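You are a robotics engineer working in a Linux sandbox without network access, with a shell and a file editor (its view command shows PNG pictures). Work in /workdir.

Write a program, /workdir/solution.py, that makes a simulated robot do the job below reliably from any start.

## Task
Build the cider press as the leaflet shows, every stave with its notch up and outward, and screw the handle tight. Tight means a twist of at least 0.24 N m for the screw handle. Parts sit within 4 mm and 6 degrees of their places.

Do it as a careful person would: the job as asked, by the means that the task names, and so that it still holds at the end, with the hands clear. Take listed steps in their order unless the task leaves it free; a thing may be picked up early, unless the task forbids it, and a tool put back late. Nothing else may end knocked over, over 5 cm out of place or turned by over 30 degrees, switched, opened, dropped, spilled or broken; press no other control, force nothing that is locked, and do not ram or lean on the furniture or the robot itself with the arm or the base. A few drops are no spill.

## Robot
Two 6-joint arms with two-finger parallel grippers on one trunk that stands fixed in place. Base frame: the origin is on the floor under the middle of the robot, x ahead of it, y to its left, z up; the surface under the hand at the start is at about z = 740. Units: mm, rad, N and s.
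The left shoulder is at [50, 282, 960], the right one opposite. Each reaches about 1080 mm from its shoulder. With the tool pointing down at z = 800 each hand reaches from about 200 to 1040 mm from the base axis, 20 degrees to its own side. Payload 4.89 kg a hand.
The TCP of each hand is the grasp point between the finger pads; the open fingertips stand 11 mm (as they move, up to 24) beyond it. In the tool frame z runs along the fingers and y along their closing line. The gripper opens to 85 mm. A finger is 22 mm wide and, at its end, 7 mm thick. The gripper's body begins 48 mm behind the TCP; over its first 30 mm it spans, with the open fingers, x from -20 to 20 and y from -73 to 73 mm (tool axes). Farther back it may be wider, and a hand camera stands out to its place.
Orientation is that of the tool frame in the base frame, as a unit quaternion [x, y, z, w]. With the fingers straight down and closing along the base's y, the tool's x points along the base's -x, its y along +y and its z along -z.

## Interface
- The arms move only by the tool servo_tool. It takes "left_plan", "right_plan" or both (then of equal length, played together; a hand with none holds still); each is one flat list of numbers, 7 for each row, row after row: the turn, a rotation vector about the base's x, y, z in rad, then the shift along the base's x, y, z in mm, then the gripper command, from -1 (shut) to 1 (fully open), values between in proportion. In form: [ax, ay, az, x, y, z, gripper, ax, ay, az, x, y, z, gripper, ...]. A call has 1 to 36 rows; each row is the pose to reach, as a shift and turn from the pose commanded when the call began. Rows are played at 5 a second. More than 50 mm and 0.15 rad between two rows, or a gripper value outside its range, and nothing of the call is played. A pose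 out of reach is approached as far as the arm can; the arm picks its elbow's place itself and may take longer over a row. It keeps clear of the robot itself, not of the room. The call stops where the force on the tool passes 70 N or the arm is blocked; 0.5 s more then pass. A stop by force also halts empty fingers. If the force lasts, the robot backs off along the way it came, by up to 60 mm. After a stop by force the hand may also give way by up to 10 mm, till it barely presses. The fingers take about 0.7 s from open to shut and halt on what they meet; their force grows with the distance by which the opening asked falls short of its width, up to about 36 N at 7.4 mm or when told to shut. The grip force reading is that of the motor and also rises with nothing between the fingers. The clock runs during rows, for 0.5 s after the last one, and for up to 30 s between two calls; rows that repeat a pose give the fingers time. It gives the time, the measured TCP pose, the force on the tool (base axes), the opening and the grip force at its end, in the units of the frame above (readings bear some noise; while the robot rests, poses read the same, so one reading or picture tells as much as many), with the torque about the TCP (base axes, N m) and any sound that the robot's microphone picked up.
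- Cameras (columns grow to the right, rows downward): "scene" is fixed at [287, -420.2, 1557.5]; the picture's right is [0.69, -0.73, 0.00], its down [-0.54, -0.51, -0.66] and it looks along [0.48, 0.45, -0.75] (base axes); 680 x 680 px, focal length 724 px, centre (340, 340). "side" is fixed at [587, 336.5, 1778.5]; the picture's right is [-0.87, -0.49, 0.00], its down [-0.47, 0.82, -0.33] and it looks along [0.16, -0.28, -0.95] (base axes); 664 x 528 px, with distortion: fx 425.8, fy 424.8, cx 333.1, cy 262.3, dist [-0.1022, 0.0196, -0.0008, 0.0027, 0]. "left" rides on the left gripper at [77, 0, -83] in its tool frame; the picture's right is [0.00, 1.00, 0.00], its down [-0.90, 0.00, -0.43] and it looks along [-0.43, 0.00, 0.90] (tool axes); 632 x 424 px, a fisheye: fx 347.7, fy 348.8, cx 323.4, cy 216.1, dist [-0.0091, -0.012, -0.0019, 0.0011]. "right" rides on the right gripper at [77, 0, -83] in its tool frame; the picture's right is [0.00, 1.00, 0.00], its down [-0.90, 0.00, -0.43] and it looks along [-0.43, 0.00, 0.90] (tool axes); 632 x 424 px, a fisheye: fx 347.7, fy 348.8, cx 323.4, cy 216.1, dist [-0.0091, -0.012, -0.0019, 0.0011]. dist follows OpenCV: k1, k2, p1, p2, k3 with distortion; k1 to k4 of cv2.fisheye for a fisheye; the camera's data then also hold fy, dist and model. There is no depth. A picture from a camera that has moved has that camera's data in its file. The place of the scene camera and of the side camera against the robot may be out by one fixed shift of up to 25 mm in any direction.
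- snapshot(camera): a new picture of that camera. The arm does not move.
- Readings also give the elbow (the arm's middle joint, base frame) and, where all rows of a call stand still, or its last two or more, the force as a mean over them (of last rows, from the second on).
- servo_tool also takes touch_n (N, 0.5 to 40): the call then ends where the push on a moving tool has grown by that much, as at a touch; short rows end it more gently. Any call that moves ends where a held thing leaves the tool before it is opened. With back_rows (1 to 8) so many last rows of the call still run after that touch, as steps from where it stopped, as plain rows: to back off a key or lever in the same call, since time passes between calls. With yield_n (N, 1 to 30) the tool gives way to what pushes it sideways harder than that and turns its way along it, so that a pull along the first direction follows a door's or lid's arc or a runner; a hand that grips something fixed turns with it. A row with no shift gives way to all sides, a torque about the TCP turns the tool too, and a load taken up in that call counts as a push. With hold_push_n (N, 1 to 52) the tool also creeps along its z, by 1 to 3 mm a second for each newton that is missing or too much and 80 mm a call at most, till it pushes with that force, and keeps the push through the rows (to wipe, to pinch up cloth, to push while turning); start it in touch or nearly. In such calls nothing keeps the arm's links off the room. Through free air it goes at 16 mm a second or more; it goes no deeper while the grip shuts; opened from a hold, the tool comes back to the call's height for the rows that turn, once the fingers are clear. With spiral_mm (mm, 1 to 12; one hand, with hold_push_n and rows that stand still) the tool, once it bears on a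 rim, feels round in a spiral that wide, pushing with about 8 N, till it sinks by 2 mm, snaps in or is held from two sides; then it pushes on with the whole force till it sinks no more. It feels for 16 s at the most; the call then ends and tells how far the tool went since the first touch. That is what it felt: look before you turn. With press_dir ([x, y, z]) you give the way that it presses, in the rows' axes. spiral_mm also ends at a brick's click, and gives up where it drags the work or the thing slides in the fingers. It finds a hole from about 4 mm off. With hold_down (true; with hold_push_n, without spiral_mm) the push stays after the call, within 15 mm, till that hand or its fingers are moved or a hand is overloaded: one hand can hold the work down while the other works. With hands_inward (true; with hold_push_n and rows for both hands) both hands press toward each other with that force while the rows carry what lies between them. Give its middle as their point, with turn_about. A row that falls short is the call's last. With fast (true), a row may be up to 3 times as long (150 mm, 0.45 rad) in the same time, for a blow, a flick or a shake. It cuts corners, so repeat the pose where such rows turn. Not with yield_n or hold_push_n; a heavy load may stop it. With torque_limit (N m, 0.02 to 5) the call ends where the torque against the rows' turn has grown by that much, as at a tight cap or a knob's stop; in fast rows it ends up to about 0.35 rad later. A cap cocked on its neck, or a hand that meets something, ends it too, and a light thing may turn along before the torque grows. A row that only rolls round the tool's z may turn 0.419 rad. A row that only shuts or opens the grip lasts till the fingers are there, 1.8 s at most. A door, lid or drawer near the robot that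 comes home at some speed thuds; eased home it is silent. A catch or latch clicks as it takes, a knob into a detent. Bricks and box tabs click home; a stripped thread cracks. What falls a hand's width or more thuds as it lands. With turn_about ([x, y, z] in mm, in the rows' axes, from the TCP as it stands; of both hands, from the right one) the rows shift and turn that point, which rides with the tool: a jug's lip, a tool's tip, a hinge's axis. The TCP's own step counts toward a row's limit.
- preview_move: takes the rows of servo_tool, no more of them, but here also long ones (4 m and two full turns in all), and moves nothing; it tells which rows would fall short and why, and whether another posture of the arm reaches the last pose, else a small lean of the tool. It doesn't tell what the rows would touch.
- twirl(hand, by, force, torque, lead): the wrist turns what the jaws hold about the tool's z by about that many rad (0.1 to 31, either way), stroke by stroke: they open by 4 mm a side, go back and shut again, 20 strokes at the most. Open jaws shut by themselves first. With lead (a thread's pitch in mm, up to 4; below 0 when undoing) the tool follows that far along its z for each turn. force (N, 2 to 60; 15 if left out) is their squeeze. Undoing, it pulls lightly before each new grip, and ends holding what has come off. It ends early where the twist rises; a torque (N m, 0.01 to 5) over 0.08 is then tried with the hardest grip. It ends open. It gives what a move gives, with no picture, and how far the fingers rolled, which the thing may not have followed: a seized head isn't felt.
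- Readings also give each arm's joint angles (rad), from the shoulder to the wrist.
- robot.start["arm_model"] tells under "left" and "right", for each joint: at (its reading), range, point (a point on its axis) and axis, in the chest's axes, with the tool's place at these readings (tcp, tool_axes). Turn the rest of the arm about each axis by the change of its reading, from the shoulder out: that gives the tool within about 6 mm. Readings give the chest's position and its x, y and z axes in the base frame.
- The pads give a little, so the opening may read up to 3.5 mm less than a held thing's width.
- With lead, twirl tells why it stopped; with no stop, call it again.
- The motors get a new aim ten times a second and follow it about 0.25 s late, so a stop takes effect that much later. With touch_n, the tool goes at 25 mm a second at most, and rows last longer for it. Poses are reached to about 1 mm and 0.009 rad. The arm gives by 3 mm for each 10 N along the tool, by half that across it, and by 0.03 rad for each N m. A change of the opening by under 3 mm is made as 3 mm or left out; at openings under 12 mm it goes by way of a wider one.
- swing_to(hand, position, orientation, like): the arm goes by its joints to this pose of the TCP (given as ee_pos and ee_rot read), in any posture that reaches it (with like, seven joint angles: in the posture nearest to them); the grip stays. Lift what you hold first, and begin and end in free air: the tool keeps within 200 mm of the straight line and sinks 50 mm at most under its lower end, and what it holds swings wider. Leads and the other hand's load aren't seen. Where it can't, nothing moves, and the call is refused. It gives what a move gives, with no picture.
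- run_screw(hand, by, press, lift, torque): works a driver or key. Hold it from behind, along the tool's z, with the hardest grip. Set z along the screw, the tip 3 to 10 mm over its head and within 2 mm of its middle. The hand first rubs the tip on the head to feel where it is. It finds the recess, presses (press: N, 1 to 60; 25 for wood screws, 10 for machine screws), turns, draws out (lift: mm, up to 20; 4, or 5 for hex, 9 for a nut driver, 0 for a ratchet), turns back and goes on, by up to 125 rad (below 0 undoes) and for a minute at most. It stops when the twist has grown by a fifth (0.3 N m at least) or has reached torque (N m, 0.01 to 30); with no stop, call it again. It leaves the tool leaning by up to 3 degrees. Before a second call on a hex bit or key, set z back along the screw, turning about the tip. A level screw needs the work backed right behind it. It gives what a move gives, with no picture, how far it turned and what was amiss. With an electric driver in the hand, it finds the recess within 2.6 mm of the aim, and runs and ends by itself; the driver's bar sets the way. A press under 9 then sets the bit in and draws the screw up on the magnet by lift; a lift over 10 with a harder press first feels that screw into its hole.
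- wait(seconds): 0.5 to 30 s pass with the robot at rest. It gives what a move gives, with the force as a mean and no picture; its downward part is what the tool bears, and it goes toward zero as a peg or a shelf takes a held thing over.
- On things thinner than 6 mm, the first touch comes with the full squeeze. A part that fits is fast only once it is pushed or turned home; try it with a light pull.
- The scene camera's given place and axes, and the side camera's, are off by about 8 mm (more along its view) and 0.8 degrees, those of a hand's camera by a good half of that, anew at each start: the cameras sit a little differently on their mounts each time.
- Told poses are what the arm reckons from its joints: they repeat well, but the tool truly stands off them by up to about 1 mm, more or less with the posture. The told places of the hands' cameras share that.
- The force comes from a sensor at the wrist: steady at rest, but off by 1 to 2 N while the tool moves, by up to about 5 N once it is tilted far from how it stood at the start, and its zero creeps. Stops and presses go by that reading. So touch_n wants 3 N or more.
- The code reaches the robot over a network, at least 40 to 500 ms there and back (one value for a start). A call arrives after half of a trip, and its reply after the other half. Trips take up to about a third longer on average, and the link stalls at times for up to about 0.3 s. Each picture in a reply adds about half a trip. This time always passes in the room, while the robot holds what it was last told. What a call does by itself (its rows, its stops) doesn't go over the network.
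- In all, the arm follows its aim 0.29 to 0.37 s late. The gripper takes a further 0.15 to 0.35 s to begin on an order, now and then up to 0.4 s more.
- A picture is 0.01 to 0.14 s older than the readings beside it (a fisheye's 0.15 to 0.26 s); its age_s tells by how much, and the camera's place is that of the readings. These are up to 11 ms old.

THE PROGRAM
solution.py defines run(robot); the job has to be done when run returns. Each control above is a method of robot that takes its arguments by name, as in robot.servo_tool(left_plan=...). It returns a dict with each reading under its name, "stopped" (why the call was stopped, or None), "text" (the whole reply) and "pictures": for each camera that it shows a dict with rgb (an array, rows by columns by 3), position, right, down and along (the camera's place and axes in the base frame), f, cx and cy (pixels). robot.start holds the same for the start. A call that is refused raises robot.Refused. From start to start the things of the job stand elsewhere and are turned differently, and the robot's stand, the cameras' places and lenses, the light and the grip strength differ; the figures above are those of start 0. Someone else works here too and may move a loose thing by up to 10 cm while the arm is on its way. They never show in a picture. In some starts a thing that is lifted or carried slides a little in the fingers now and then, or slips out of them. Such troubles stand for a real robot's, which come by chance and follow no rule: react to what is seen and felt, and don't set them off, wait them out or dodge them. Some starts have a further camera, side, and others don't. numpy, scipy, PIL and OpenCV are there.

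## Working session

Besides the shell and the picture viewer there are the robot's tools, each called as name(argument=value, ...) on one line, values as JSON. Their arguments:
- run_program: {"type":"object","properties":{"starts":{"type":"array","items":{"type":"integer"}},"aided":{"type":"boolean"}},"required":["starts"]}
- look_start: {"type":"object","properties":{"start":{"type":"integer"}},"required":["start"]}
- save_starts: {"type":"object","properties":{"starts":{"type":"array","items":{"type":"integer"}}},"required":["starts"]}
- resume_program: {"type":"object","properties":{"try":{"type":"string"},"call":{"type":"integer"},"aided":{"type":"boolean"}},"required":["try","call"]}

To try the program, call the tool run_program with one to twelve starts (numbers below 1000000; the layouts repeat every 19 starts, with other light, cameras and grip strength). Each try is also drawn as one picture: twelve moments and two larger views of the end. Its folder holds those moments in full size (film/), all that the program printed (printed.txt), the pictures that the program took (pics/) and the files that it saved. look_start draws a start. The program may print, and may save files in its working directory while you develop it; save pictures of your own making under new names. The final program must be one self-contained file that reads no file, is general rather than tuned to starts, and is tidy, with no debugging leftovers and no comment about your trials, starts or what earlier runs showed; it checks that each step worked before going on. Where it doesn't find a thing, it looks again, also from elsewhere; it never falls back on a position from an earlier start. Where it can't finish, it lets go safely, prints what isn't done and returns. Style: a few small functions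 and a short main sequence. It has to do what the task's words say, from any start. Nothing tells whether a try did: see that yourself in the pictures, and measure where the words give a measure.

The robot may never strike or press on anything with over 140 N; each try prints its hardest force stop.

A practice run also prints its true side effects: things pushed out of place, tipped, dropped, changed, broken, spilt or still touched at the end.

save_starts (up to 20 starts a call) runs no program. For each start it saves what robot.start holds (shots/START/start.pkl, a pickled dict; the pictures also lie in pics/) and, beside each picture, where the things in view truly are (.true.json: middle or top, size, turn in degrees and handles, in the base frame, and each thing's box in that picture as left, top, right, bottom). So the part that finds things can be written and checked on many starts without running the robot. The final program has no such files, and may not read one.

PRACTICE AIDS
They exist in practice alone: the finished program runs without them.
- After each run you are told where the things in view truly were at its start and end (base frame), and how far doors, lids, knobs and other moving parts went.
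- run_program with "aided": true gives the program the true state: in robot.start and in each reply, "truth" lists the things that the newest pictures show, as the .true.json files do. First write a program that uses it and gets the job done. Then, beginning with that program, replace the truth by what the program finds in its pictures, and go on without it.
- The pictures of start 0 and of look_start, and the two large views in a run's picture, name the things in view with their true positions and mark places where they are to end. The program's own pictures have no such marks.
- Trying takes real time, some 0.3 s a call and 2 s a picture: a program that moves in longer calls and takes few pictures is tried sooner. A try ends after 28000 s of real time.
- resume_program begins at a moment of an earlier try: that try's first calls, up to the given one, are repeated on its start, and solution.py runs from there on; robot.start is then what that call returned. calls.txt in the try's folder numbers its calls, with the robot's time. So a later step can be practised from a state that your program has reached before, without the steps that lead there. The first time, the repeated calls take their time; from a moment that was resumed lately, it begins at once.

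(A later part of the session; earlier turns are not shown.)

run_program(starts=[609,762,763,765,767,769,770,772,773,775,776,778])

```text
start 609: the program ran to its end; ended at 1209 s after 552 calls; force stops 0; side effects: none; picture: runs/035_start609/film.png
truly, at the start (base frame, mm): cider press pan middle [475.0, 180.0, 840.0], turned -80.0 degrees; basket stave middle [560.0, 532.0, 806.0], turned -177.0 degrees; basket stave middle [562.0, 494.0, 806.0], turned -177.0 degrees; basket stave middle [564.0, 456.0, 806.0], turned -177.0 degrees; basket stave middle [566.0, 418.0, 806.0], turned -177.0 degrees; basket stave middle [568.0, 380.0, 806.0], turned -177.0 degrees; basket stave middle [569.0, 342.0, 806.0], turned -177.0 degrees; basket stave middle [590.0, -53.0, 806.0], turned 179.0 degrees; basket stave middle [589.0, -91.0, 806.0], turned 179.0 degrees; basket stave middle [589.0, -129.0, 806.0], turned 179.0 degrees; basket stave middle [588.0, -167.0, 806.0], turned 179.0 degrees; basket stave middle [587.0, -205.0, 806.0], turned 179.0 degrees; basket stave middle [586.0, -243.0, 806.0], turned 179.0 degrees; basket hoop middle [391.0, 421.0, 750.0], turned 11.0 degrees; pressing plate middle [476.0, -62.0, 792.0], turned -172.0 degrees; pressing block middle [792.0, -174.0, 754.0], turned -67.0 degrees
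truly, at the end (base frame, mm): cider press pan middle [475.0, 180.0, 840.0], turned -80.0 degrees; basket stave middle [508.0, 240.0, 820.0], turned 70.0 degrees; basket stave middle [544.0, 162.0, 820.0], turned -20.0 degrees; basket stave middle [547.0, 193.0, 820.0], turned 9.0 degrees; basket stave middle [477.0, 242.0, 820.0], turned 100.0 degrees; basket stave middle [449.0, 229.0, 820.0], turned 129.0 degrees; basket stave middle [430.0, 203.0, 820.0], turned 160.0 degrees; basket stave middle [441.0, 143.0, 820.0], turned -140.0 degrees; basket stave middle [428.0, 172.0, 820.0], turned -170.0 degrees; basket stave middle [467.0, 125.0, 820.0], turned -110.0 degrees; basket stave middle [498.0, 123.0, 820.0], turned -80.0 degrees; basket stave middle [534.0, 221.0, 820.0], turned 39.0 degrees; basket stave middle [526.0, 136.0, 820.0], turned -50.0 degrees; basket hoop middle [488.0, 183.0, 866.0], turned -79.0 degrees; pressing plate middle [488.0, 182.0, 832.0], turned -160.0 degrees; pressing block middle [488.0, 182.0, 898.0], turned 100.0 degrees
The press is built and its handle is tight.

start 762: the program ran to its end; ended at 1158 s after 546 calls; force stops 0; side effects: none; picture: runs/035_start762/film.png
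truly, at the start (base frame, mm): cider press pan middle [476.0, -38.0, 840.0], turned 89.0 degrees; basket stave middle [742.0, 351.0, 806.0], turned -179.0 degrees; basket stave middle [742.0, 313.0, 806.0], turned -179.0 degrees; basket stave middle [742.0, 275.0, 806.0], turned -179.0 degrees; basket stave middle [743.0, 237.0, 806.0], turned -179.0 degrees; basket stave middle [743.0, 199.0, 806.0], turned -179.0 degrees; basket stave middle [743.0, 161.0, 806.0], turned -179.0 degrees; basket stave middle [758.0, -146.0, 806.0], turned 174.0 degrees; basket stave middle [754.0, -184.0, 806.0], turned 174.0 degrees; basket stave middle [750.0, -221.0, 806.0], turned 174.0 degrees; basket stave middle [746.0, -259.0, 806.0], turned 174.0 degrees; basket stave middle [742.0, -297.0, 806.0], turned 174.0 degrees; basket stave middle [738.0, -335.0, 806.0], turned 174.0 degrees; basket hoop middle [531.0, 242.0, 750.0], turned -146.0 degrees; pressing plate middle [453.0, -227.0, 792.0], turned -77.0 degrees; pressing block middle [562.0, -513.0, 754.0], turned -106.0 degrees
truly, at the end (base frame, mm): cider press pan middle [476.0, -38.0, 840.0], turned 89.0 degrees; basket stave middle [434.0, 15.0, 820.0], turned 119.0 degrees; basket stave middle [516.0, -69.0, 820.0], turned -31.0 degrees; basket stave middle [412.0, -7.0, 820.0], turned 149.0 degrees; basket stave middle [524.0, -38.0, 820.0], turned -1.0 degrees; basket stave middle [462.0, -98.0, 820.0], turned -91.0 degrees; basket stave middle [493.0, -91.0, 820.0], turned -62.0 degrees; basket stave middle [495.0, 14.0, 820.0], turned 58.0 degrees; basket stave middle [411.0, -67.0, 820.0], turned -151.0 degrees; basket stave middle [465.0, 23.0, 820.0], turned 88.0 degrees; basket stave middle [432.0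, -89.0, 820.0], turned -121.0 degrees; basket stave middle [516.0, -8.0, 820.0], turned 29.0 degrees; basket stave middle [403.0, -37.0, 820.0], turned 179.0 degrees; basket hoop middle [464.0, -38.0, 866.0], turned -92.0 degrees; pressing plate middle [463.0, -38.0, 832.0], turned -34.0 degrees; pressing block middle [464.0, -38.0, 898.0], turned 88.0 degrees
The press is built and its handle is tight.

start 763: the program ran to its end; ended at 1388 s after 580 calls; force stops 0; side effects: none; picture: runs/035_start763/film.png
truly, at the start (base frame, mm): cider press pan middle [533.0, 58.0, 840.0], turned -108.0 degrees; basket stave middle [570.0, 434.0, 806.0], turned -164.0 degrees; basket stave middle [580.0, 398.0, 806.0], turned -164.0 degrees; basket stave middle [591.0, 361.0, 806.0], turned -164.0 degrees; basket stave middle [602.0, 325.0, 806.0], turned -164.0 degrees; basket stave middle [612.0, 288.0, 806.0], turned -164.0 degrees; basket stave middle [623.0, 252.0, 806.0], turned -164.0 degrees; basket stave middle [631.0, -144.0, 806.0], turned 175.0 degrees; basket stave middle [627.0, -182.0, 806.0], turned 175.0 degrees; basket stave middle [624.0, -220.0, 806.0], turned 175.0 degrees; basket stave middle [620.0, -258.0, 806.0], turned 175.0 degrees; basket stave middle [617.0, -296.0, 806.0], turned 175.0 degrees; basket stave middle [613.0, -333.0, 806.0], turned 175.0 degrees; basket hoop middle [384.0, 350.0, 750.0], turned -4.0 degrees; pressing plate middle [477.0, -160.0, 792.0], turned -102.0 degrees; pressing block middle [450.0, -373.0, 754.0], turned 68.0 degrees
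truly, at the end (base frame, mm): cider press pan middle [533.0, 58.0, 840.0], turned -108.0 degrees; basket stave middle [603.0, 36.0, 820.0], turned -18.0 degrees; basket stave middle [558.0, -6.0, 820.0], turned -78.0 degrees; basket stave middle [605.0, 67.0, 820.0], turned 12.0 degrees; basket stave middle [586.0, 9.0, 820.0], turned -48.0 degrees; basket stave middle [590.0, 95.0, 820.0], turned 42.0 degrees; basket stave middle [563.0, 112.0, 820.0], turned 72.0 degrees; basket stave middle [532.0, 113.0, 820.0], turned 102.0 degrees; basket stave middle [504.0, 99.0, 820.0], turned 132.0 degrees; basket stave middle [487.0, 72.0, 820.0], turned 162.0 degrees; basket stave middle [485.0, 42.0, 820.0], turned -168.0 degrees; basket stave middle [500.0, 13.0, 820.0], turned -138.0 degrees; basket stave middle [526.0, -4.0, 820.0], turned -108.0 degrees; basket hoop middle [545.0, 53.0, 866.0], turned -107.0 degrees; pressing plate middle [546.0, 53.0, 832.0], turned -86.0 degrees; pressing block middle [545.0, 53.0, 898.0], turned 73.0 degrees
Trying again, as the handle is not seen where it was.
The press is built and its handle is tight.

start 765: the program ran to its end; ended at 1213 s after 583 calls; force stops 0; side effects: none; picture: runs/035_start765/film.png
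truly, at the start (base frame, mm): cider press pan middle [407.0, -12.0, 840.0], turned -81.0 degrees; basket stave middle [548.0, 377.0, 806.0], turned 168.0 degrees; basket stave middle [540.0, 340.0, 806.0], turned 168.0 degrees; basket stave middle [532.0, 303.0, 806.0], turned 168.0 degrees; basket stave middle [524.0, 265.0, 806.0], turned 168.0 degrees; basket stave middle [517.0, 228.0, 806.0], turned 168.0 degrees; basket stave middle [509.0, 191.0, 806.0], turned 168.0 degrees; basket stave middle [532.0, -208.0, 806.0], turned -176.0 degrees; basket stave middle [534.0, -246.0, 806.0], turned -176.0 degrees; basket stave middle [537.0, -284.0, 806.0], turned -176.0 degrees; basket stave middle [539.0, -322.0, 806.0], turned -176.0 degrees; basket stave middle [542.0, -360.0, 806.0], turned -176.0 degrees; basket stave middle [544.0, -398.0, 806.0], turned -176.0 degrees; basket hoop middle [328.0, 255.0, 750.0], turned 36.0 degrees; pressing plate middle [410.0, -200.0, 792.0], turned -90.0 degrees; pressing block middle [429.0, -409.0, 754.0], turned 82.0 degrees
truly, at the end (base frame, mm): cider press pan middle [407.0, -12.0, 840.0], turned -81.0 degrees; basket stave middle [479.0, -1.0, 820.0], turned 8.0 degrees; basket stave middle [458.0, -57.0, 820.0], turned -51.0 degrees; basket stave middle [467.0, 28.0, 820.0], turned 38.0 degrees; basket stave middle [442.0, 47.0, 820.0], turned 69.0 degrees; basket stave middle [411.0, 50.0, 820.0], turned 99.0 degrees; basket stave middle [382.0, 37.0, 820.0], turned 129.0 degrees; basket stave middle [363.0, 12.0, 820.0], turned 159.0 degrees; basket stave middle [360.0, -20.0, 820.0], turned -171.0 degrees; basket stave middle [373.0, -48.0, 820.0], turned -141.0 degrees; basket stave middle [398.0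, -67.0, 820.0], turned -111.0 degrees; basket stave middle [429.0, -70.0, 820.0], turned -82.0 degrees; basket stave middle [477.0, -32.0, 820.0], turned -21.0 degrees; basket hoop middle [420.0, -10.0, 866.0], turned 100.0 degrees; pressing plate middle [420.0, -9.0, 832.0], turned -20.0 degrees; pressing block middle [420.0, -11.0, 898.0], turned -80.0 degrees
Trying again, as the plate is not seen where it was.
The press is built and its handle is tight.

start 767: the program ran to its end; ended at 1162 s after 549 calls; force stops 0; side effects: none; picture: runs/035_start767/film.png
truly, at the start (base frame, mm): cider press pan middle [552.0, 94.0, 840.0], turned 112.0 degrees; basket stave middle [626.0, 528.0, 806.0], turned -173.0 degrees; basket stave middle [631.0, 490.0, 806.0], turned -173.0 degrees; basket stave middle [635.0, 452.0, 806.0], turned -173.0 degrees; basket stave middle [640.0, 415.0, 806.0], turned -173.0 degrees; basket stave middle [644.0, 377.0, 806.0], turned -173.0 degrees; basket stave middle [648.0, 339.0, 806.0], turned -173.0 degrees; basket stave middle [681.0, -131.0, 806.0], turned 169.0 degrees; basket stave middle [674.0, -168.0, 806.0], turned 169.0 degrees; basket stave middle [666.0, -206.0, 806.0], turned 169.0 degrees; basket stave middle [659.0, -243.0, 806.0], turned 169.0 degrees; basket stave middle [652.0, -280.0, 806.0], turned 169.0 degrees; basket stave middle [645.0, -318.0, 806.0], turned 169.0 degrees; basket hoop middle [465.0, 373.0, 750.0], turned -96.0 degrees; pressing plate middle [515.0, -154.0, 792.0], turned 68.0 degrees; pressing block middle [427.0, -323.0, 754.0], turned 96.0 degrees
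truly, at the end (base frame, mm): cider press pan middle [552.0, 94.0, 840.0], turned 112.0 degrees; basket stave middle [596.0, 113.0, 820.0], turned 23.0 degrees; basket stave middle [480.0, 97.0, 820.0], turned 173.0 degrees; basket stave middle [600.0, 82.0, 820.0], turned -8.0 degrees; basket stave middle [484.0, 66.0, 820.0], turned -157.0 degrees; basket stave middle [589.0, 53.0, 820.0], turned -37.0 degrees; basket stave middle [564.0, 33.0, 820.0], turned -68.0 degrees; basket stave middle [548.0, 149.0, 820.0], turned 83.0 degrees; basket stave middle [504.0, 41.0, 820.0], turned -127.0 degrees; basket stave middle [517.0, 145.0, 820.0], turned 112.0 degrees; basket stave middle [533.0, 29.0, 820.0], turned -97.0 degrees; basket stave middle [577.0, 137.0, 820.0], turned 52.0 degrees; basket stave middle [492.0, 126.0, 820.0], turned 143.0 degrees; basket hoop middle [540.0, 89.0, 866.0], turned -68.0 degrees; pressing plate middle [540.0, 90.0, 832.0], turned 90.0 degrees; pressing block middle [540.0, 89.0, 898.0], turned -68.0 degrees
The press is built and its handle is tight.

start 769: the program ran to its end; ended at 1149 s after 542 calls; force stops 0; side effects: none; picture: runs/035_start769/film.png
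truly, at the start (base frame, mm): cider press pan middle [829.0, 88.0, 840.0], turned 176.0 degrees; basket stave middle [917.0, 438.0, 806.0], turned 155.0 degrees; basket stave middle [901.0, 404.0, 806.0], turned 155.0 degrees; basket stave middle [885.0, 369.0, 806.0], turned 155.0 degrees; basket stave middle [869.0, 335.0, 806.0], turned 155.0 degrees; basket stave middle [853.0, 300.0, 806.0], turned 155.0 degrees; basket stave middle [838.0, 266.0, 806.0], turned 155.0 degrees; basket stave middle [830.0, -93.0, 806.0], turned -177.0 degrees; basket stave middle [831.0, -131.0, 806.0], turned -177.0 degrees; basket stave middle [833.0, -169.0, 806.0], turned -177.0 degrees; basket stave middle [835.0, -207.0, 806.0], turned -177.0 degrees; basket stave middle [837.0, -245.0, 806.0], turned -177.0 degrees; basket stave middle [839.0, -282.0, 806.0], turned -177.0 degrees; basket hoop middle [649.0, 447.0, 750.0], turned -92.0 degrees; pressing plate middle [712.0, -112.0, 792.0], turned -95.0 degrees; pressing block middle [719.0, -296.0, 754.0], turned 56.0 degrees
truly, at the end (base frame, mm): cider press pan middle [829.0, 88.0, 840.0], turned 176.0 degrees; basket stave middle [862.0, 126.0, 820.0], turned 56.0 degrees; basket stave middle [882.0, 102.0, 820.0], turned 26.0 degrees; basket stave middle [832.0, 136.0, 820.0], turned 86.0 degrees; basket stave middle [889.0, 72.0, 820.0], turned -4.0 degrees; basket stave middle [794.0, 26.0, 820.0], turned -124.0 degrees; basket stave middle [774.0, 49.0, 820.0], turned -154.0 degrees; basket stave middle [801.0, 129.0, 820.0], turned 116.0 degrees; basket stave middle [777.0, 109.0, 820.0], turned 147.0 degrees; basket stave middle [768.0, 79.0, 820.0], turned 177.0 degrees; basket stave middle [823.0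, 15.0, 820.0], turned -94.0 degrees; basket stave middle [855.0, 21.0, 820.0], turned -64.0 degrees; basket stave middle [878.0, 41.0, 820.0], turned -34.0 degrees; basket hoop middle [829.0, 76.0, 866.0], turned 176.0 degrees; pressing plate middle [828.0, 75.0, 832.0], turned -79.0 degrees; pressing block middle [828.0, 76.0, 898.0], turned -4.0 degrees
The press is built and its handle is tight.

start 770: the program ran to its end; ended at 1449 s after 704 calls; force stops 0; side effects: none; picture: runs/035_start770/film.png
truly, at the start (base frame, mm): cider press pan middle [368.0, 135.0, 840.0], turned -85.0 degrees; basket stave middle [569.0, 483.0, 806.0], turned 174.0 degrees; basket stave middle [565.0, 445.0, 806.0], turned 174.0 degrees; basket stave middle [561.0, 407.0, 806.0], turned 174.0 degrees; basket stave middle [558.0, 369.0, 806.0], turned 174.0 degrees; basket stave middle [554.0, 332.0, 806.0], turned 174.0 degrees; basket stave middle [550.0, 294.0, 806.0], turned 174.0 degrees; basket stave middle [597.0, -71.0, 806.0], turned 161.0 degrees; basket stave middle [585.0, -107.0, 806.0], turned 161.0 degrees; basket stave middle [573.0, -143.0, 806.0], turned 161.0 degrees; basket stave middle [561.0, -179.0, 806.0], turned 161.0 degrees; basket stave middle [548.0, -215.0, 806.0], turned 161.0 degrees; basket stave middle [536.0, -251.0, 806.0], turned 161.0 degrees; basket hoop middle [373.0, 423.0, 750.0], turned -48.0 degrees; pressing plate middle [394.0, -194.0, 792.0], turned 55.0 degrees; pressing block middle [569.0, 38.0, 754.0], turned 107.0 degrees
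truly, at the end (base frame, mm): cider press pan middle [368.0, 135.0, 840.0], turned -85.0 degrees; basket stave middle [430.0, 171.0, 820.0], turned 35.0 degrees; basket stave middle [441.0, 142.0, 820.0], turned 6.0 degrees; basket stave middle [406.0, 191.0, 820.0], turned 66.0 degrees; basket stave middle [375.0, 197.0, 820.0], turned 95.0 degrees; basket stave middle [345.0, 185.0, 820.0], turned 125.0 degrees; basket stave middle [326.0, 161.0, 820.0], turned 156.0 degrees; basket stave middle [331.0, 101.0, 820.0], turned -144.0 degrees; basket stave middle [356.0, 81.0, 820.0], turned -114.0 degrees; basket stave middle [387.0, 76.0, 820.0], turned -84.0 degrees; basket stave middle [321.0, 130.0, 820.0], turned -174.0 degrees; basket stave middle [436.0, 111.0, 820.0], turned -25.0 degrees; basket stave middle [416.0, 86.0, 820.0], turned -55.0 degrees; basket hoop middle [380.0, 136.0, 866.0], turned -86.0 degrees; pressing plate middle [381.0, 135.0, 832.0], turned 134.0 degrees; pressing block middle [381.0, 136.0, 898.0], turned 96.0 degrees
Trying again, as the stave is not seen where it was.
Trying again, as the right arm was stopped: stopped in row 20 (right hand): the held thing left the tool; the commanded pose is now the measured one.
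Trying again, as the right arm was stopped: stopped in row 5 (right hand): the held thing left the tool; the commanded pose is now the measured one.
Trying again, as the right arm was stopped: stopped in row 4 (right hand): the held thing left the tool; the commanded pose is now the measured one.
The press is built and its handle is tight.

start 772: the program ran to its end; ended at 1239 s after 594 calls; force stops 0; side effects: none; picture: runs/035_start772/film.png
truly, at the start (base frame, mm): cider press pan middle [491.0, 55.0, 840.0], turned 79.0 degrees; basket stave middle [718.0, 448.0, 806.0], turned 166.0 degrees; basket stave middle [708.0, 411.0, 806.0], turned 166.0 degrees; basket stave middle [699.0, 374.0, 806.0], turned 166.0 degrees; basket stave middle [689.0, 337.0, 806.0], turned 166.0 degrees; basket stave middle [680.0, 301.0, 806.0], turned 166.0 degrees; basket stave middle [670.0, 264.0, 806.0], turned 166.0 degrees; basket stave middle [570.0, -201.0, 806.0], turned -176.0 degrees; basket stave middle [573.0, -239.0, 806.0], turned -176.0 degrees; basket stave middle [576.0, -277.0, 806.0], turned -176.0 degrees; basket stave middle [579.0, -314.0, 806.0], turned -176.0 degrees; basket stave middle [582.0, -352.0, 806.0], turned -176.0 degrees; basket stave middle [585.0, -390.0, 806.0], turned -176.0 degrees; basket hoop middle [500.0, 357.0, 750.0], turned -98.0 degrees; pressing plate middle [695.0, -9.0, 792.0], turned -83.0 degrees; pressing block middle [458.0, -363.0, 754.0], turned 134.0 degrees
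truly, at the end (base frame, mm): cider press pan middle [491.0, 55.0, 840.0], turned 79.0 degrees; basket stave middle [459.0, 115.0, 820.0], turned 109.0 degrees; basket stave middle [536.0, 77.0, 820.0], turned 19.0 degrees; basket stave middle [419.0, 69.0, 820.0], turned 169.0 degrees; basket stave middle [538.0, 46.0, 820.0], turned -11.0 degrees; basket stave middle [498.0, 0.0, 820.0], turned -71.0 degrees; basket stave middle [525.0, 18.0, 820.0], turned -41.0 degrees; basket stave middle [421.0, 38.0, 820.0], turned -162.0 degrees; basket stave middle [519.0, 104.0, 820.0], turned 49.0 degrees; basket stave middle [467.0, -2.0, 820.0], turned -101.0 degrees; basket stave middle [491.0, 117.0, 820.0], turned 78.0 degrees; basket stave middle [433.0, 98.0, 820.0], turned 139.0 degrees; basket stave middle [439.0, 12.0, 820.0], turned -132.0 degrees; basket hoop middle [479.0, 58.0, 866.0], turned -100.0 degrees; pressing plate middle [479.0, 57.0, 832.0], turned -75.0 degrees; pressing block middle [479.0, 57.0, 898.0], turned -101.0 degrees
The press is built and its handle is tight.

start 773: the program ran to its end; ended at 1235 s after 582 calls; force stops 0; side effects: none; picture: runs/035_start773/film.png
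truly, at the start (base frame, mm): cider press pan middle [593.0, 55.0, 840.0], turned -91.0 degrees; basket stave middle [692.0, 464.0, 806.0], turned -170.0 degrees; basket stave middle [699.0, 427.0, 806.0], turned -170.0 degrees; basket stave middle [706.0, 389.0, 806.0], turned -170.0 degrees; basket stave middle [713.0, 352.0, 806.0], turned -170.0 degrees; basket stave middle [720.0, 314.0, 806.0], turned -170.0 degrees; basket stave middle [727.0, 277.0, 806.0], turned -170.0 degrees; basket stave middle [774.0, -77.0, 806.0], turned 178.0 degrees; basket stave middle [772.0, -115.0, 806.0], turned 178.0 degrees; basket stave middle [771.0, -153.0, 806.0], turned 178.0 degrees; basket stave middle [770.0, -191.0, 806.0], turned 178.0 degrees; basket stave middle [769.0, -229.0, 806.0], turned 178.0 degrees; basket stave middle [768.0, -267.0, 806.0], turned 178.0 degrees; basket hoop middle [502.0, 320.0, 750.0], turned -22.0 degrees; pressing plate middle [537.0, -152.0, 792.0], turned 98.0 degrees; pressing block middle [710.0, -392.0, 754.0], turned 63.0 degrees
truly, at the end (base frame, mm): cider press pan middle [593.0, 55.0, 840.0], turned -91.0 degrees; basket stave middle [658.0, 84.0, 820.0], turned 29.0 degrees; basket stave middle [658.0, 23.0, 820.0], turned -31.0 degrees; basket stave middle [554.0, 86.0, 820.0], turned 148.0 degrees; basket stave middle [637.0, 106.0, 820.0], turned 59.0 degrees; basket stave middle [666.0, 53.0, 820.0], turned -1.0 degrees; basket stave middle [635.0, 1.0, 820.0], turned -61.0 degrees; basket stave middle [607.0, 115.0, 820.0], turned 88.0 degrees; basket stave middle [576.0, 107.0, 820.0], turned 119.0 degrees; basket stave middle [545.0, 56.0, 820.0], turned 179.0 degrees; basket stave middle [553.0, 25.0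, 820.0], turned -151.0 degrees; basket stave middle [575.0, 3.0, 820.0], turned -121.0 degrees; basket stave middle [604.0, -6.0, 820.0], turned -90.0 degrees; basket hoop middle [605.0, 54.0, 866.0], turned -91.0 degrees; pressing plate middle [605.0, 55.0, 832.0], turned 110.0 degrees; pressing block middle [605.0, 54.0, 898.0], turned 89.0 degrees
Trying again, as the hoop is not seen where it was.
The press is built and its handle is tight.

start 775: the program ran to its end; ended at 1291 s after 596 calls; force stops 0; side effects: none; picture: runs/035_start775/film.png
truly, at the start (base frame, mm): cider press pan middle [708.0, 13.0, 840.0], turned -97.0 degrees; basket stave middle [737.0, 425.0, 806.0], turned 173.0 degrees; basket stave middle [732.0, 387.0, 806.0], turned 173.0 degrees; basket stave middle [728.0, 350.0, 806.0], turned 173.0 degrees; basket stave middle [723.0, 312.0, 806.0], turned 173.0 degrees; basket stave middle [719.0, 274.0, 806.0], turned 173.0 degrees; basket stave middle [714.0, 236.0, 806.0], turned 173.0 degrees; basket stave middle [808.0, -149.0, 806.0], turned 173.0 degrees; basket stave middle [803.0, -186.0, 806.0], turned 173.0 degrees; basket stave middle [798.0, -224.0, 806.0], turned 173.0 degrees; basket stave middle [793.0, -262.0, 806.0], turned 173.0 degrees; basket stave middle [788.0, -299.0, 806.0], turned 173.0 degrees; basket stave middle [783.0, -337.0, 806.0], turned 173.0 degrees; basket hoop middle [566.0, 292.0, 750.0], turned 80.0 degrees; pressing plate middle [494.0, -77.0, 792.0], turned -107.0 degrees; pressing block middle [658.0, -370.0, 754.0], turned 133.0 degrees
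truly, at the end (base frame, mm): cider press pan middle [708.0, 13.0, 840.0], turned -97.0 degrees; basket stave middle [777.0, 35.0, 820.0], turned 24.0 degrees; basket stave middle [781.0, 4.0, 820.0], turned -7.0 degrees; basket stave middle [757.0, 60.0, 820.0], turned 53.0 degrees; basket stave middle [672.0, 48.0, 820.0], turned 143.0 degrees; basket stave middle [661.0, 18.0, 820.0], turned 173.0 degrees; basket stave middle [744.0, -44.0, 820.0], turned -67.0 degrees; basket stave middle [728.0, 71.0, 820.0], turned 83.0 degrees; basket stave middle [697.0, 67.0, 820.0], turned 113.0 degrees; basket stave middle [665.0, -13.0, 820.0], turned -157.0 degrees; basket stave middle [685.0, -37.0, 820.0], turned -126.0 degrees; basket stave middle [713.0, -49.0, 820.0], turned -97.0 degrees; basket stave middle [769.0, -26.0, 820.0], turned -37.0 degrees; basket hoop middle [721.0, 11.0, 866.0], turned 82.0 degrees; pressing plate middle [721.0, 10.0, 832.0], turned -114.0 degrees; pressing block middle [721.0, 10.0, 898.0], turned -98.0 degrees
Trying again, as the right arm was stopped: stopped in row 6 (right hand): the held thing left the tool; the commanded pose is now the measured one.
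Trying again, as the right arm was stopped: stopped in row 17 (right hand): the held thing left the tool; the commanded pose is now the measured one.
The press is built and its handle is tight.

start 776: the program ran to its end; ended at 1199 s after 574 calls; force stops 0; side effects: none; picture: runs/035_start776/film.png
truly, at the start (base frame, mm): cider press pan middle [547.0, 31.0, 840.0], turned 90.0 degrees; basket stave middle [622.0, 423.0, 806.0], turned -178.0 degrees; basket stave middle [624.0, 385.0, 806.0], turned -178.0 degrees; basket stave middle [625.0, 347.0, 806.0], turned -178.0 degrees; basket stave middle [627.0, 309.0, 806.0], turned -178.0 degrees; basket stave middle [628.0, 271.0, 806.0], turned -178.0 degrees; basket stave middle [630.0, 233.0, 806.0], turned -178.0 degrees; basket stave middle [684.0, -198.0, 806.0], turned -172.0 degrees; basket stave middle [690.0, -236.0, 806.0], turned -172.0 degrees; basket stave middle [695.0, -274.0, 806.0], turned -172.0 degrees; basket stave middle [701.0, -311.0, 806.0], turned -172.0 degrees; basket stave middle [706.0, -349.0, 806.0], turned -172.0 degrees; basket stave middle [711.0, -386.0, 806.0], turned -172.0 degrees; basket hoop middle [449.0, 308.0, 750.0], turned 140.0 degrees; pressing plate middle [563.0, -233.0, 792.0], turned 2.0 degrees; pressing block middle [574.0, -411.0, 754.0], turned 170.0 degrees
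truly, at the end (base frame, mm): cider press pan middle [547.0, 30.0, 840.0], turned 90.0 degrees; basket stave middle [594.0, 31.0, 820.0], turned 0.0 degrees; basket stave middle [534.0, -30.0, 820.0], turned -90.0 degrees; basket stave middle [564.0, 83.0, 820.0], turned 60.0 degrees; basket stave middle [565.0, -22.0, 820.0], turned -59.0 degrees; basket stave middle [586.0, 0.0, 820.0], turned -30.0 degrees; basket stave middle [534.0, 91.0, 820.0], turned 90.0 degrees; basket stave middle [503.0, 83.0, 820.0], turned 120.0 degrees; basket stave middle [481.0, 61.0, 820.0], turned 150.0 degrees; basket stave middle [474.0, 30.0, 820.0], turned -180.0 degrees; basket stave middle [482.0, 0.0, 820.0], turned -150.0 degrees; basket stave middle [587.0, 60.0, 820.0], turned 30.0 degrees; basket stave middle [504.0, -22.0, 820.0], turned -120.0 degrees; basket hoop middle [534.0, 31.0, 866.0], turned 90.0 degrees; pressing plate middle [534.0, 30.0, 832.0], turned 33.0 degrees; pressing block middle [534.0, 30.0, 898.0], turned -90.0 degrees
Trying again, as the right arm was stopped: stopped in row 4 (right hand): the held thing left the tool; the commanded pose is now the measured one.
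The press is built and its handle is tight.

start 778: the program ran to its end; ended at 1255 s after 594 calls; force stops 0; side effects: none; picture: runs/035_start778/film.png
truly, at the start (base frame, mm): cider press pan middle [557.0, 131.0, 840.0], turned -95.0 degrees; basket stave middle [691.0, 502.0, 806.0], turned 174.0 degrees; basket stave middle [687.0, 465.0, 806.0], turned 174.0 degrees; basket stave middle [683.0, 427.0, 806.0], turned 174.0 degrees; basket stave middle [679.0, 389.0, 806.0], turned 174.0 degrees; basket stave middle [675.0, 351.0, 806.0], turned 174.0 degrees; basket stave middle [671.0, 313.0, 806.0], turned 174.0 degrees; basket stave middle [768.0, -88.0, 806.0], turned 169.0 degrees; basket stave middle [761.0, -125.0, 806.0], turned 169.0 degrees; basket stave middle [753.0, -162.0, 806.0], turned 169.0 degrees; basket stave middle [746.0, -199.0, 806.0], turned 169.0 degrees; basket stave middle [739.0, -237.0, 806.0], turned 169.0 degrees; basket stave middle [731.0, -274.0, 806.0], turned 169.0 degrees; basket hoop middle [497.0, 439.0, 750.0], turned -137.0 degrees; pressing plate middle [501.0, -126.0, 792.0], turned 47.0 degrees; pressing block middle [552.0, -330.0, 754.0], turned 80.0 degrees
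truly, at the end (base frame, mm): cider press pan middle [557.0, 131.0, 840.0], turned -95.0 degrees; basket stave middle [625.0, 156.0, 820.0], turned 25.0 degrees; basket stave middle [595.0, 76.0, 820.0], turned -65.0 degrees; basket stave middle [605.0, 180.0, 820.0], turned 55.0 degrees; basket stave middle [619.0, 96.0, 820.0], turned -35.0 degrees; basket stave middle [575.0, 191.0, 820.0], turned 85.0 degrees; basket stave middle [630.0, 125.0, 820.0], turned -5.0 degrees; basket stave middle [544.0, 185.0, 820.0], turned 115.0 degrees; basket stave middle [520.0, 165.0, 820.0], turned 145.0 degrees; basket stave middle [509.0, 136.0, 820.0], turned 174.0 degrees; basket stave middle [514.0, 105.0, 820.0], turned -156.0 degrees; basket stave middle [535.0, 81.0, 820.0], turned -125.0 degrees; basket stave middle [564.0, 70.0, 820.0], turned -95.0 degrees; basket hoop middle [570.0, 130.0, 866.0], turned -95.0 degrees; pressing plate middle [570.0, 131.0, 832.0], turned 72.0 degrees; pressing block middle [569.0, 130.0, 898.0], turned 85.0 degrees
Trying again, as the right arm was stopped: stopped in row 5 (right hand): the held thing left the tool; the commanded pose is now the measured one.
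The press is built and its handle is tight.
```

```bash
cd /workdir && cmp solution.py runs/035_start778/solution.py && echo "solution.py is the tested build"; grep -c "#D\|pickle\|truth\|open(" solution.py; python3 - <<'EOF'
import glob, numpy as np
from PIL import Image, ImageDraw
key=lambda s:int(s.split('/')[-1].split('_')[0])
tiles=[]
for r in sorted(glob.glob('runs/035_*')):
    p=sorted(glob.glob(r+'/pics/*.png'),key=key)[-1]
    im=Image.open(p).convert('RGB').crop((126,70,506,370))
    ImageDraw.Draw(im).text((4,4),r.split('start')[1],fill=(255,255,0))
    tiles.append(np.array(im))
Image.fromarray(np.vstack([np.hstack(tiles[i:i+4]) for i in (0,4,8)])).resize((1140,675)).save('v/ends.png')
EOF
echo slips $(cat runs/035_*/printed.txt | grep -c "left the tool") in $(grep -l "left the tool" runs/035_*/printed.txt | wc -l); echo unseen $(cat runs/035_*/printed.txt | grep -c "not seen where")
```

```text
solution.py is the tested build
0
slips 7 in 4
unseen 4
```

View /workdir/v/ends.png

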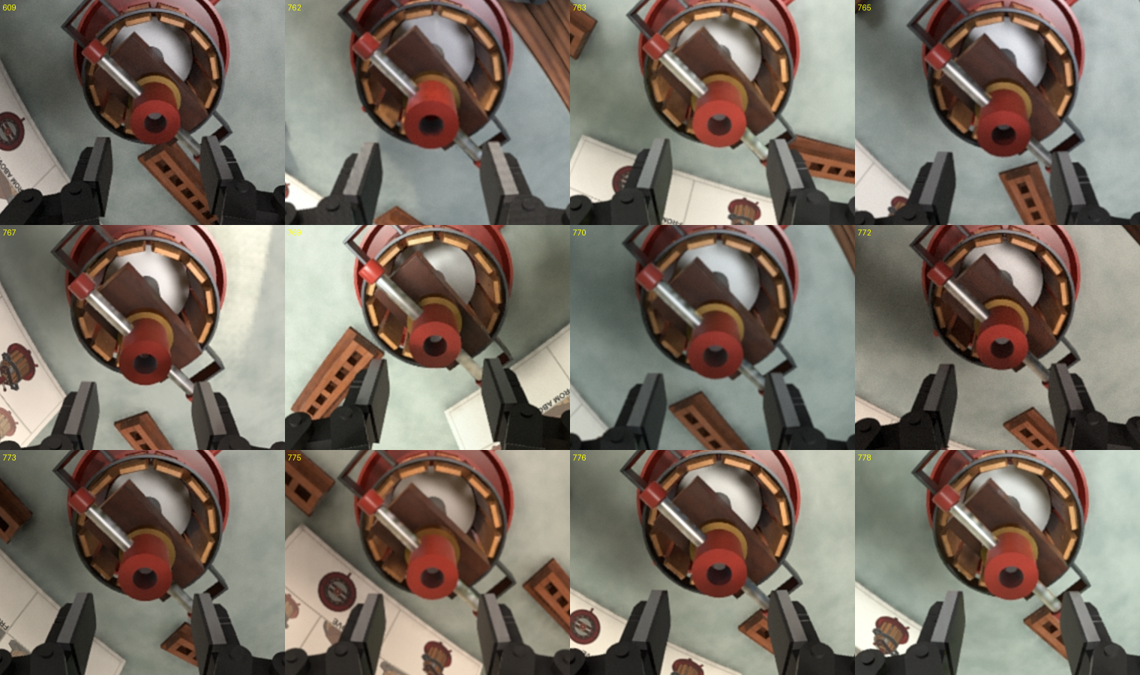

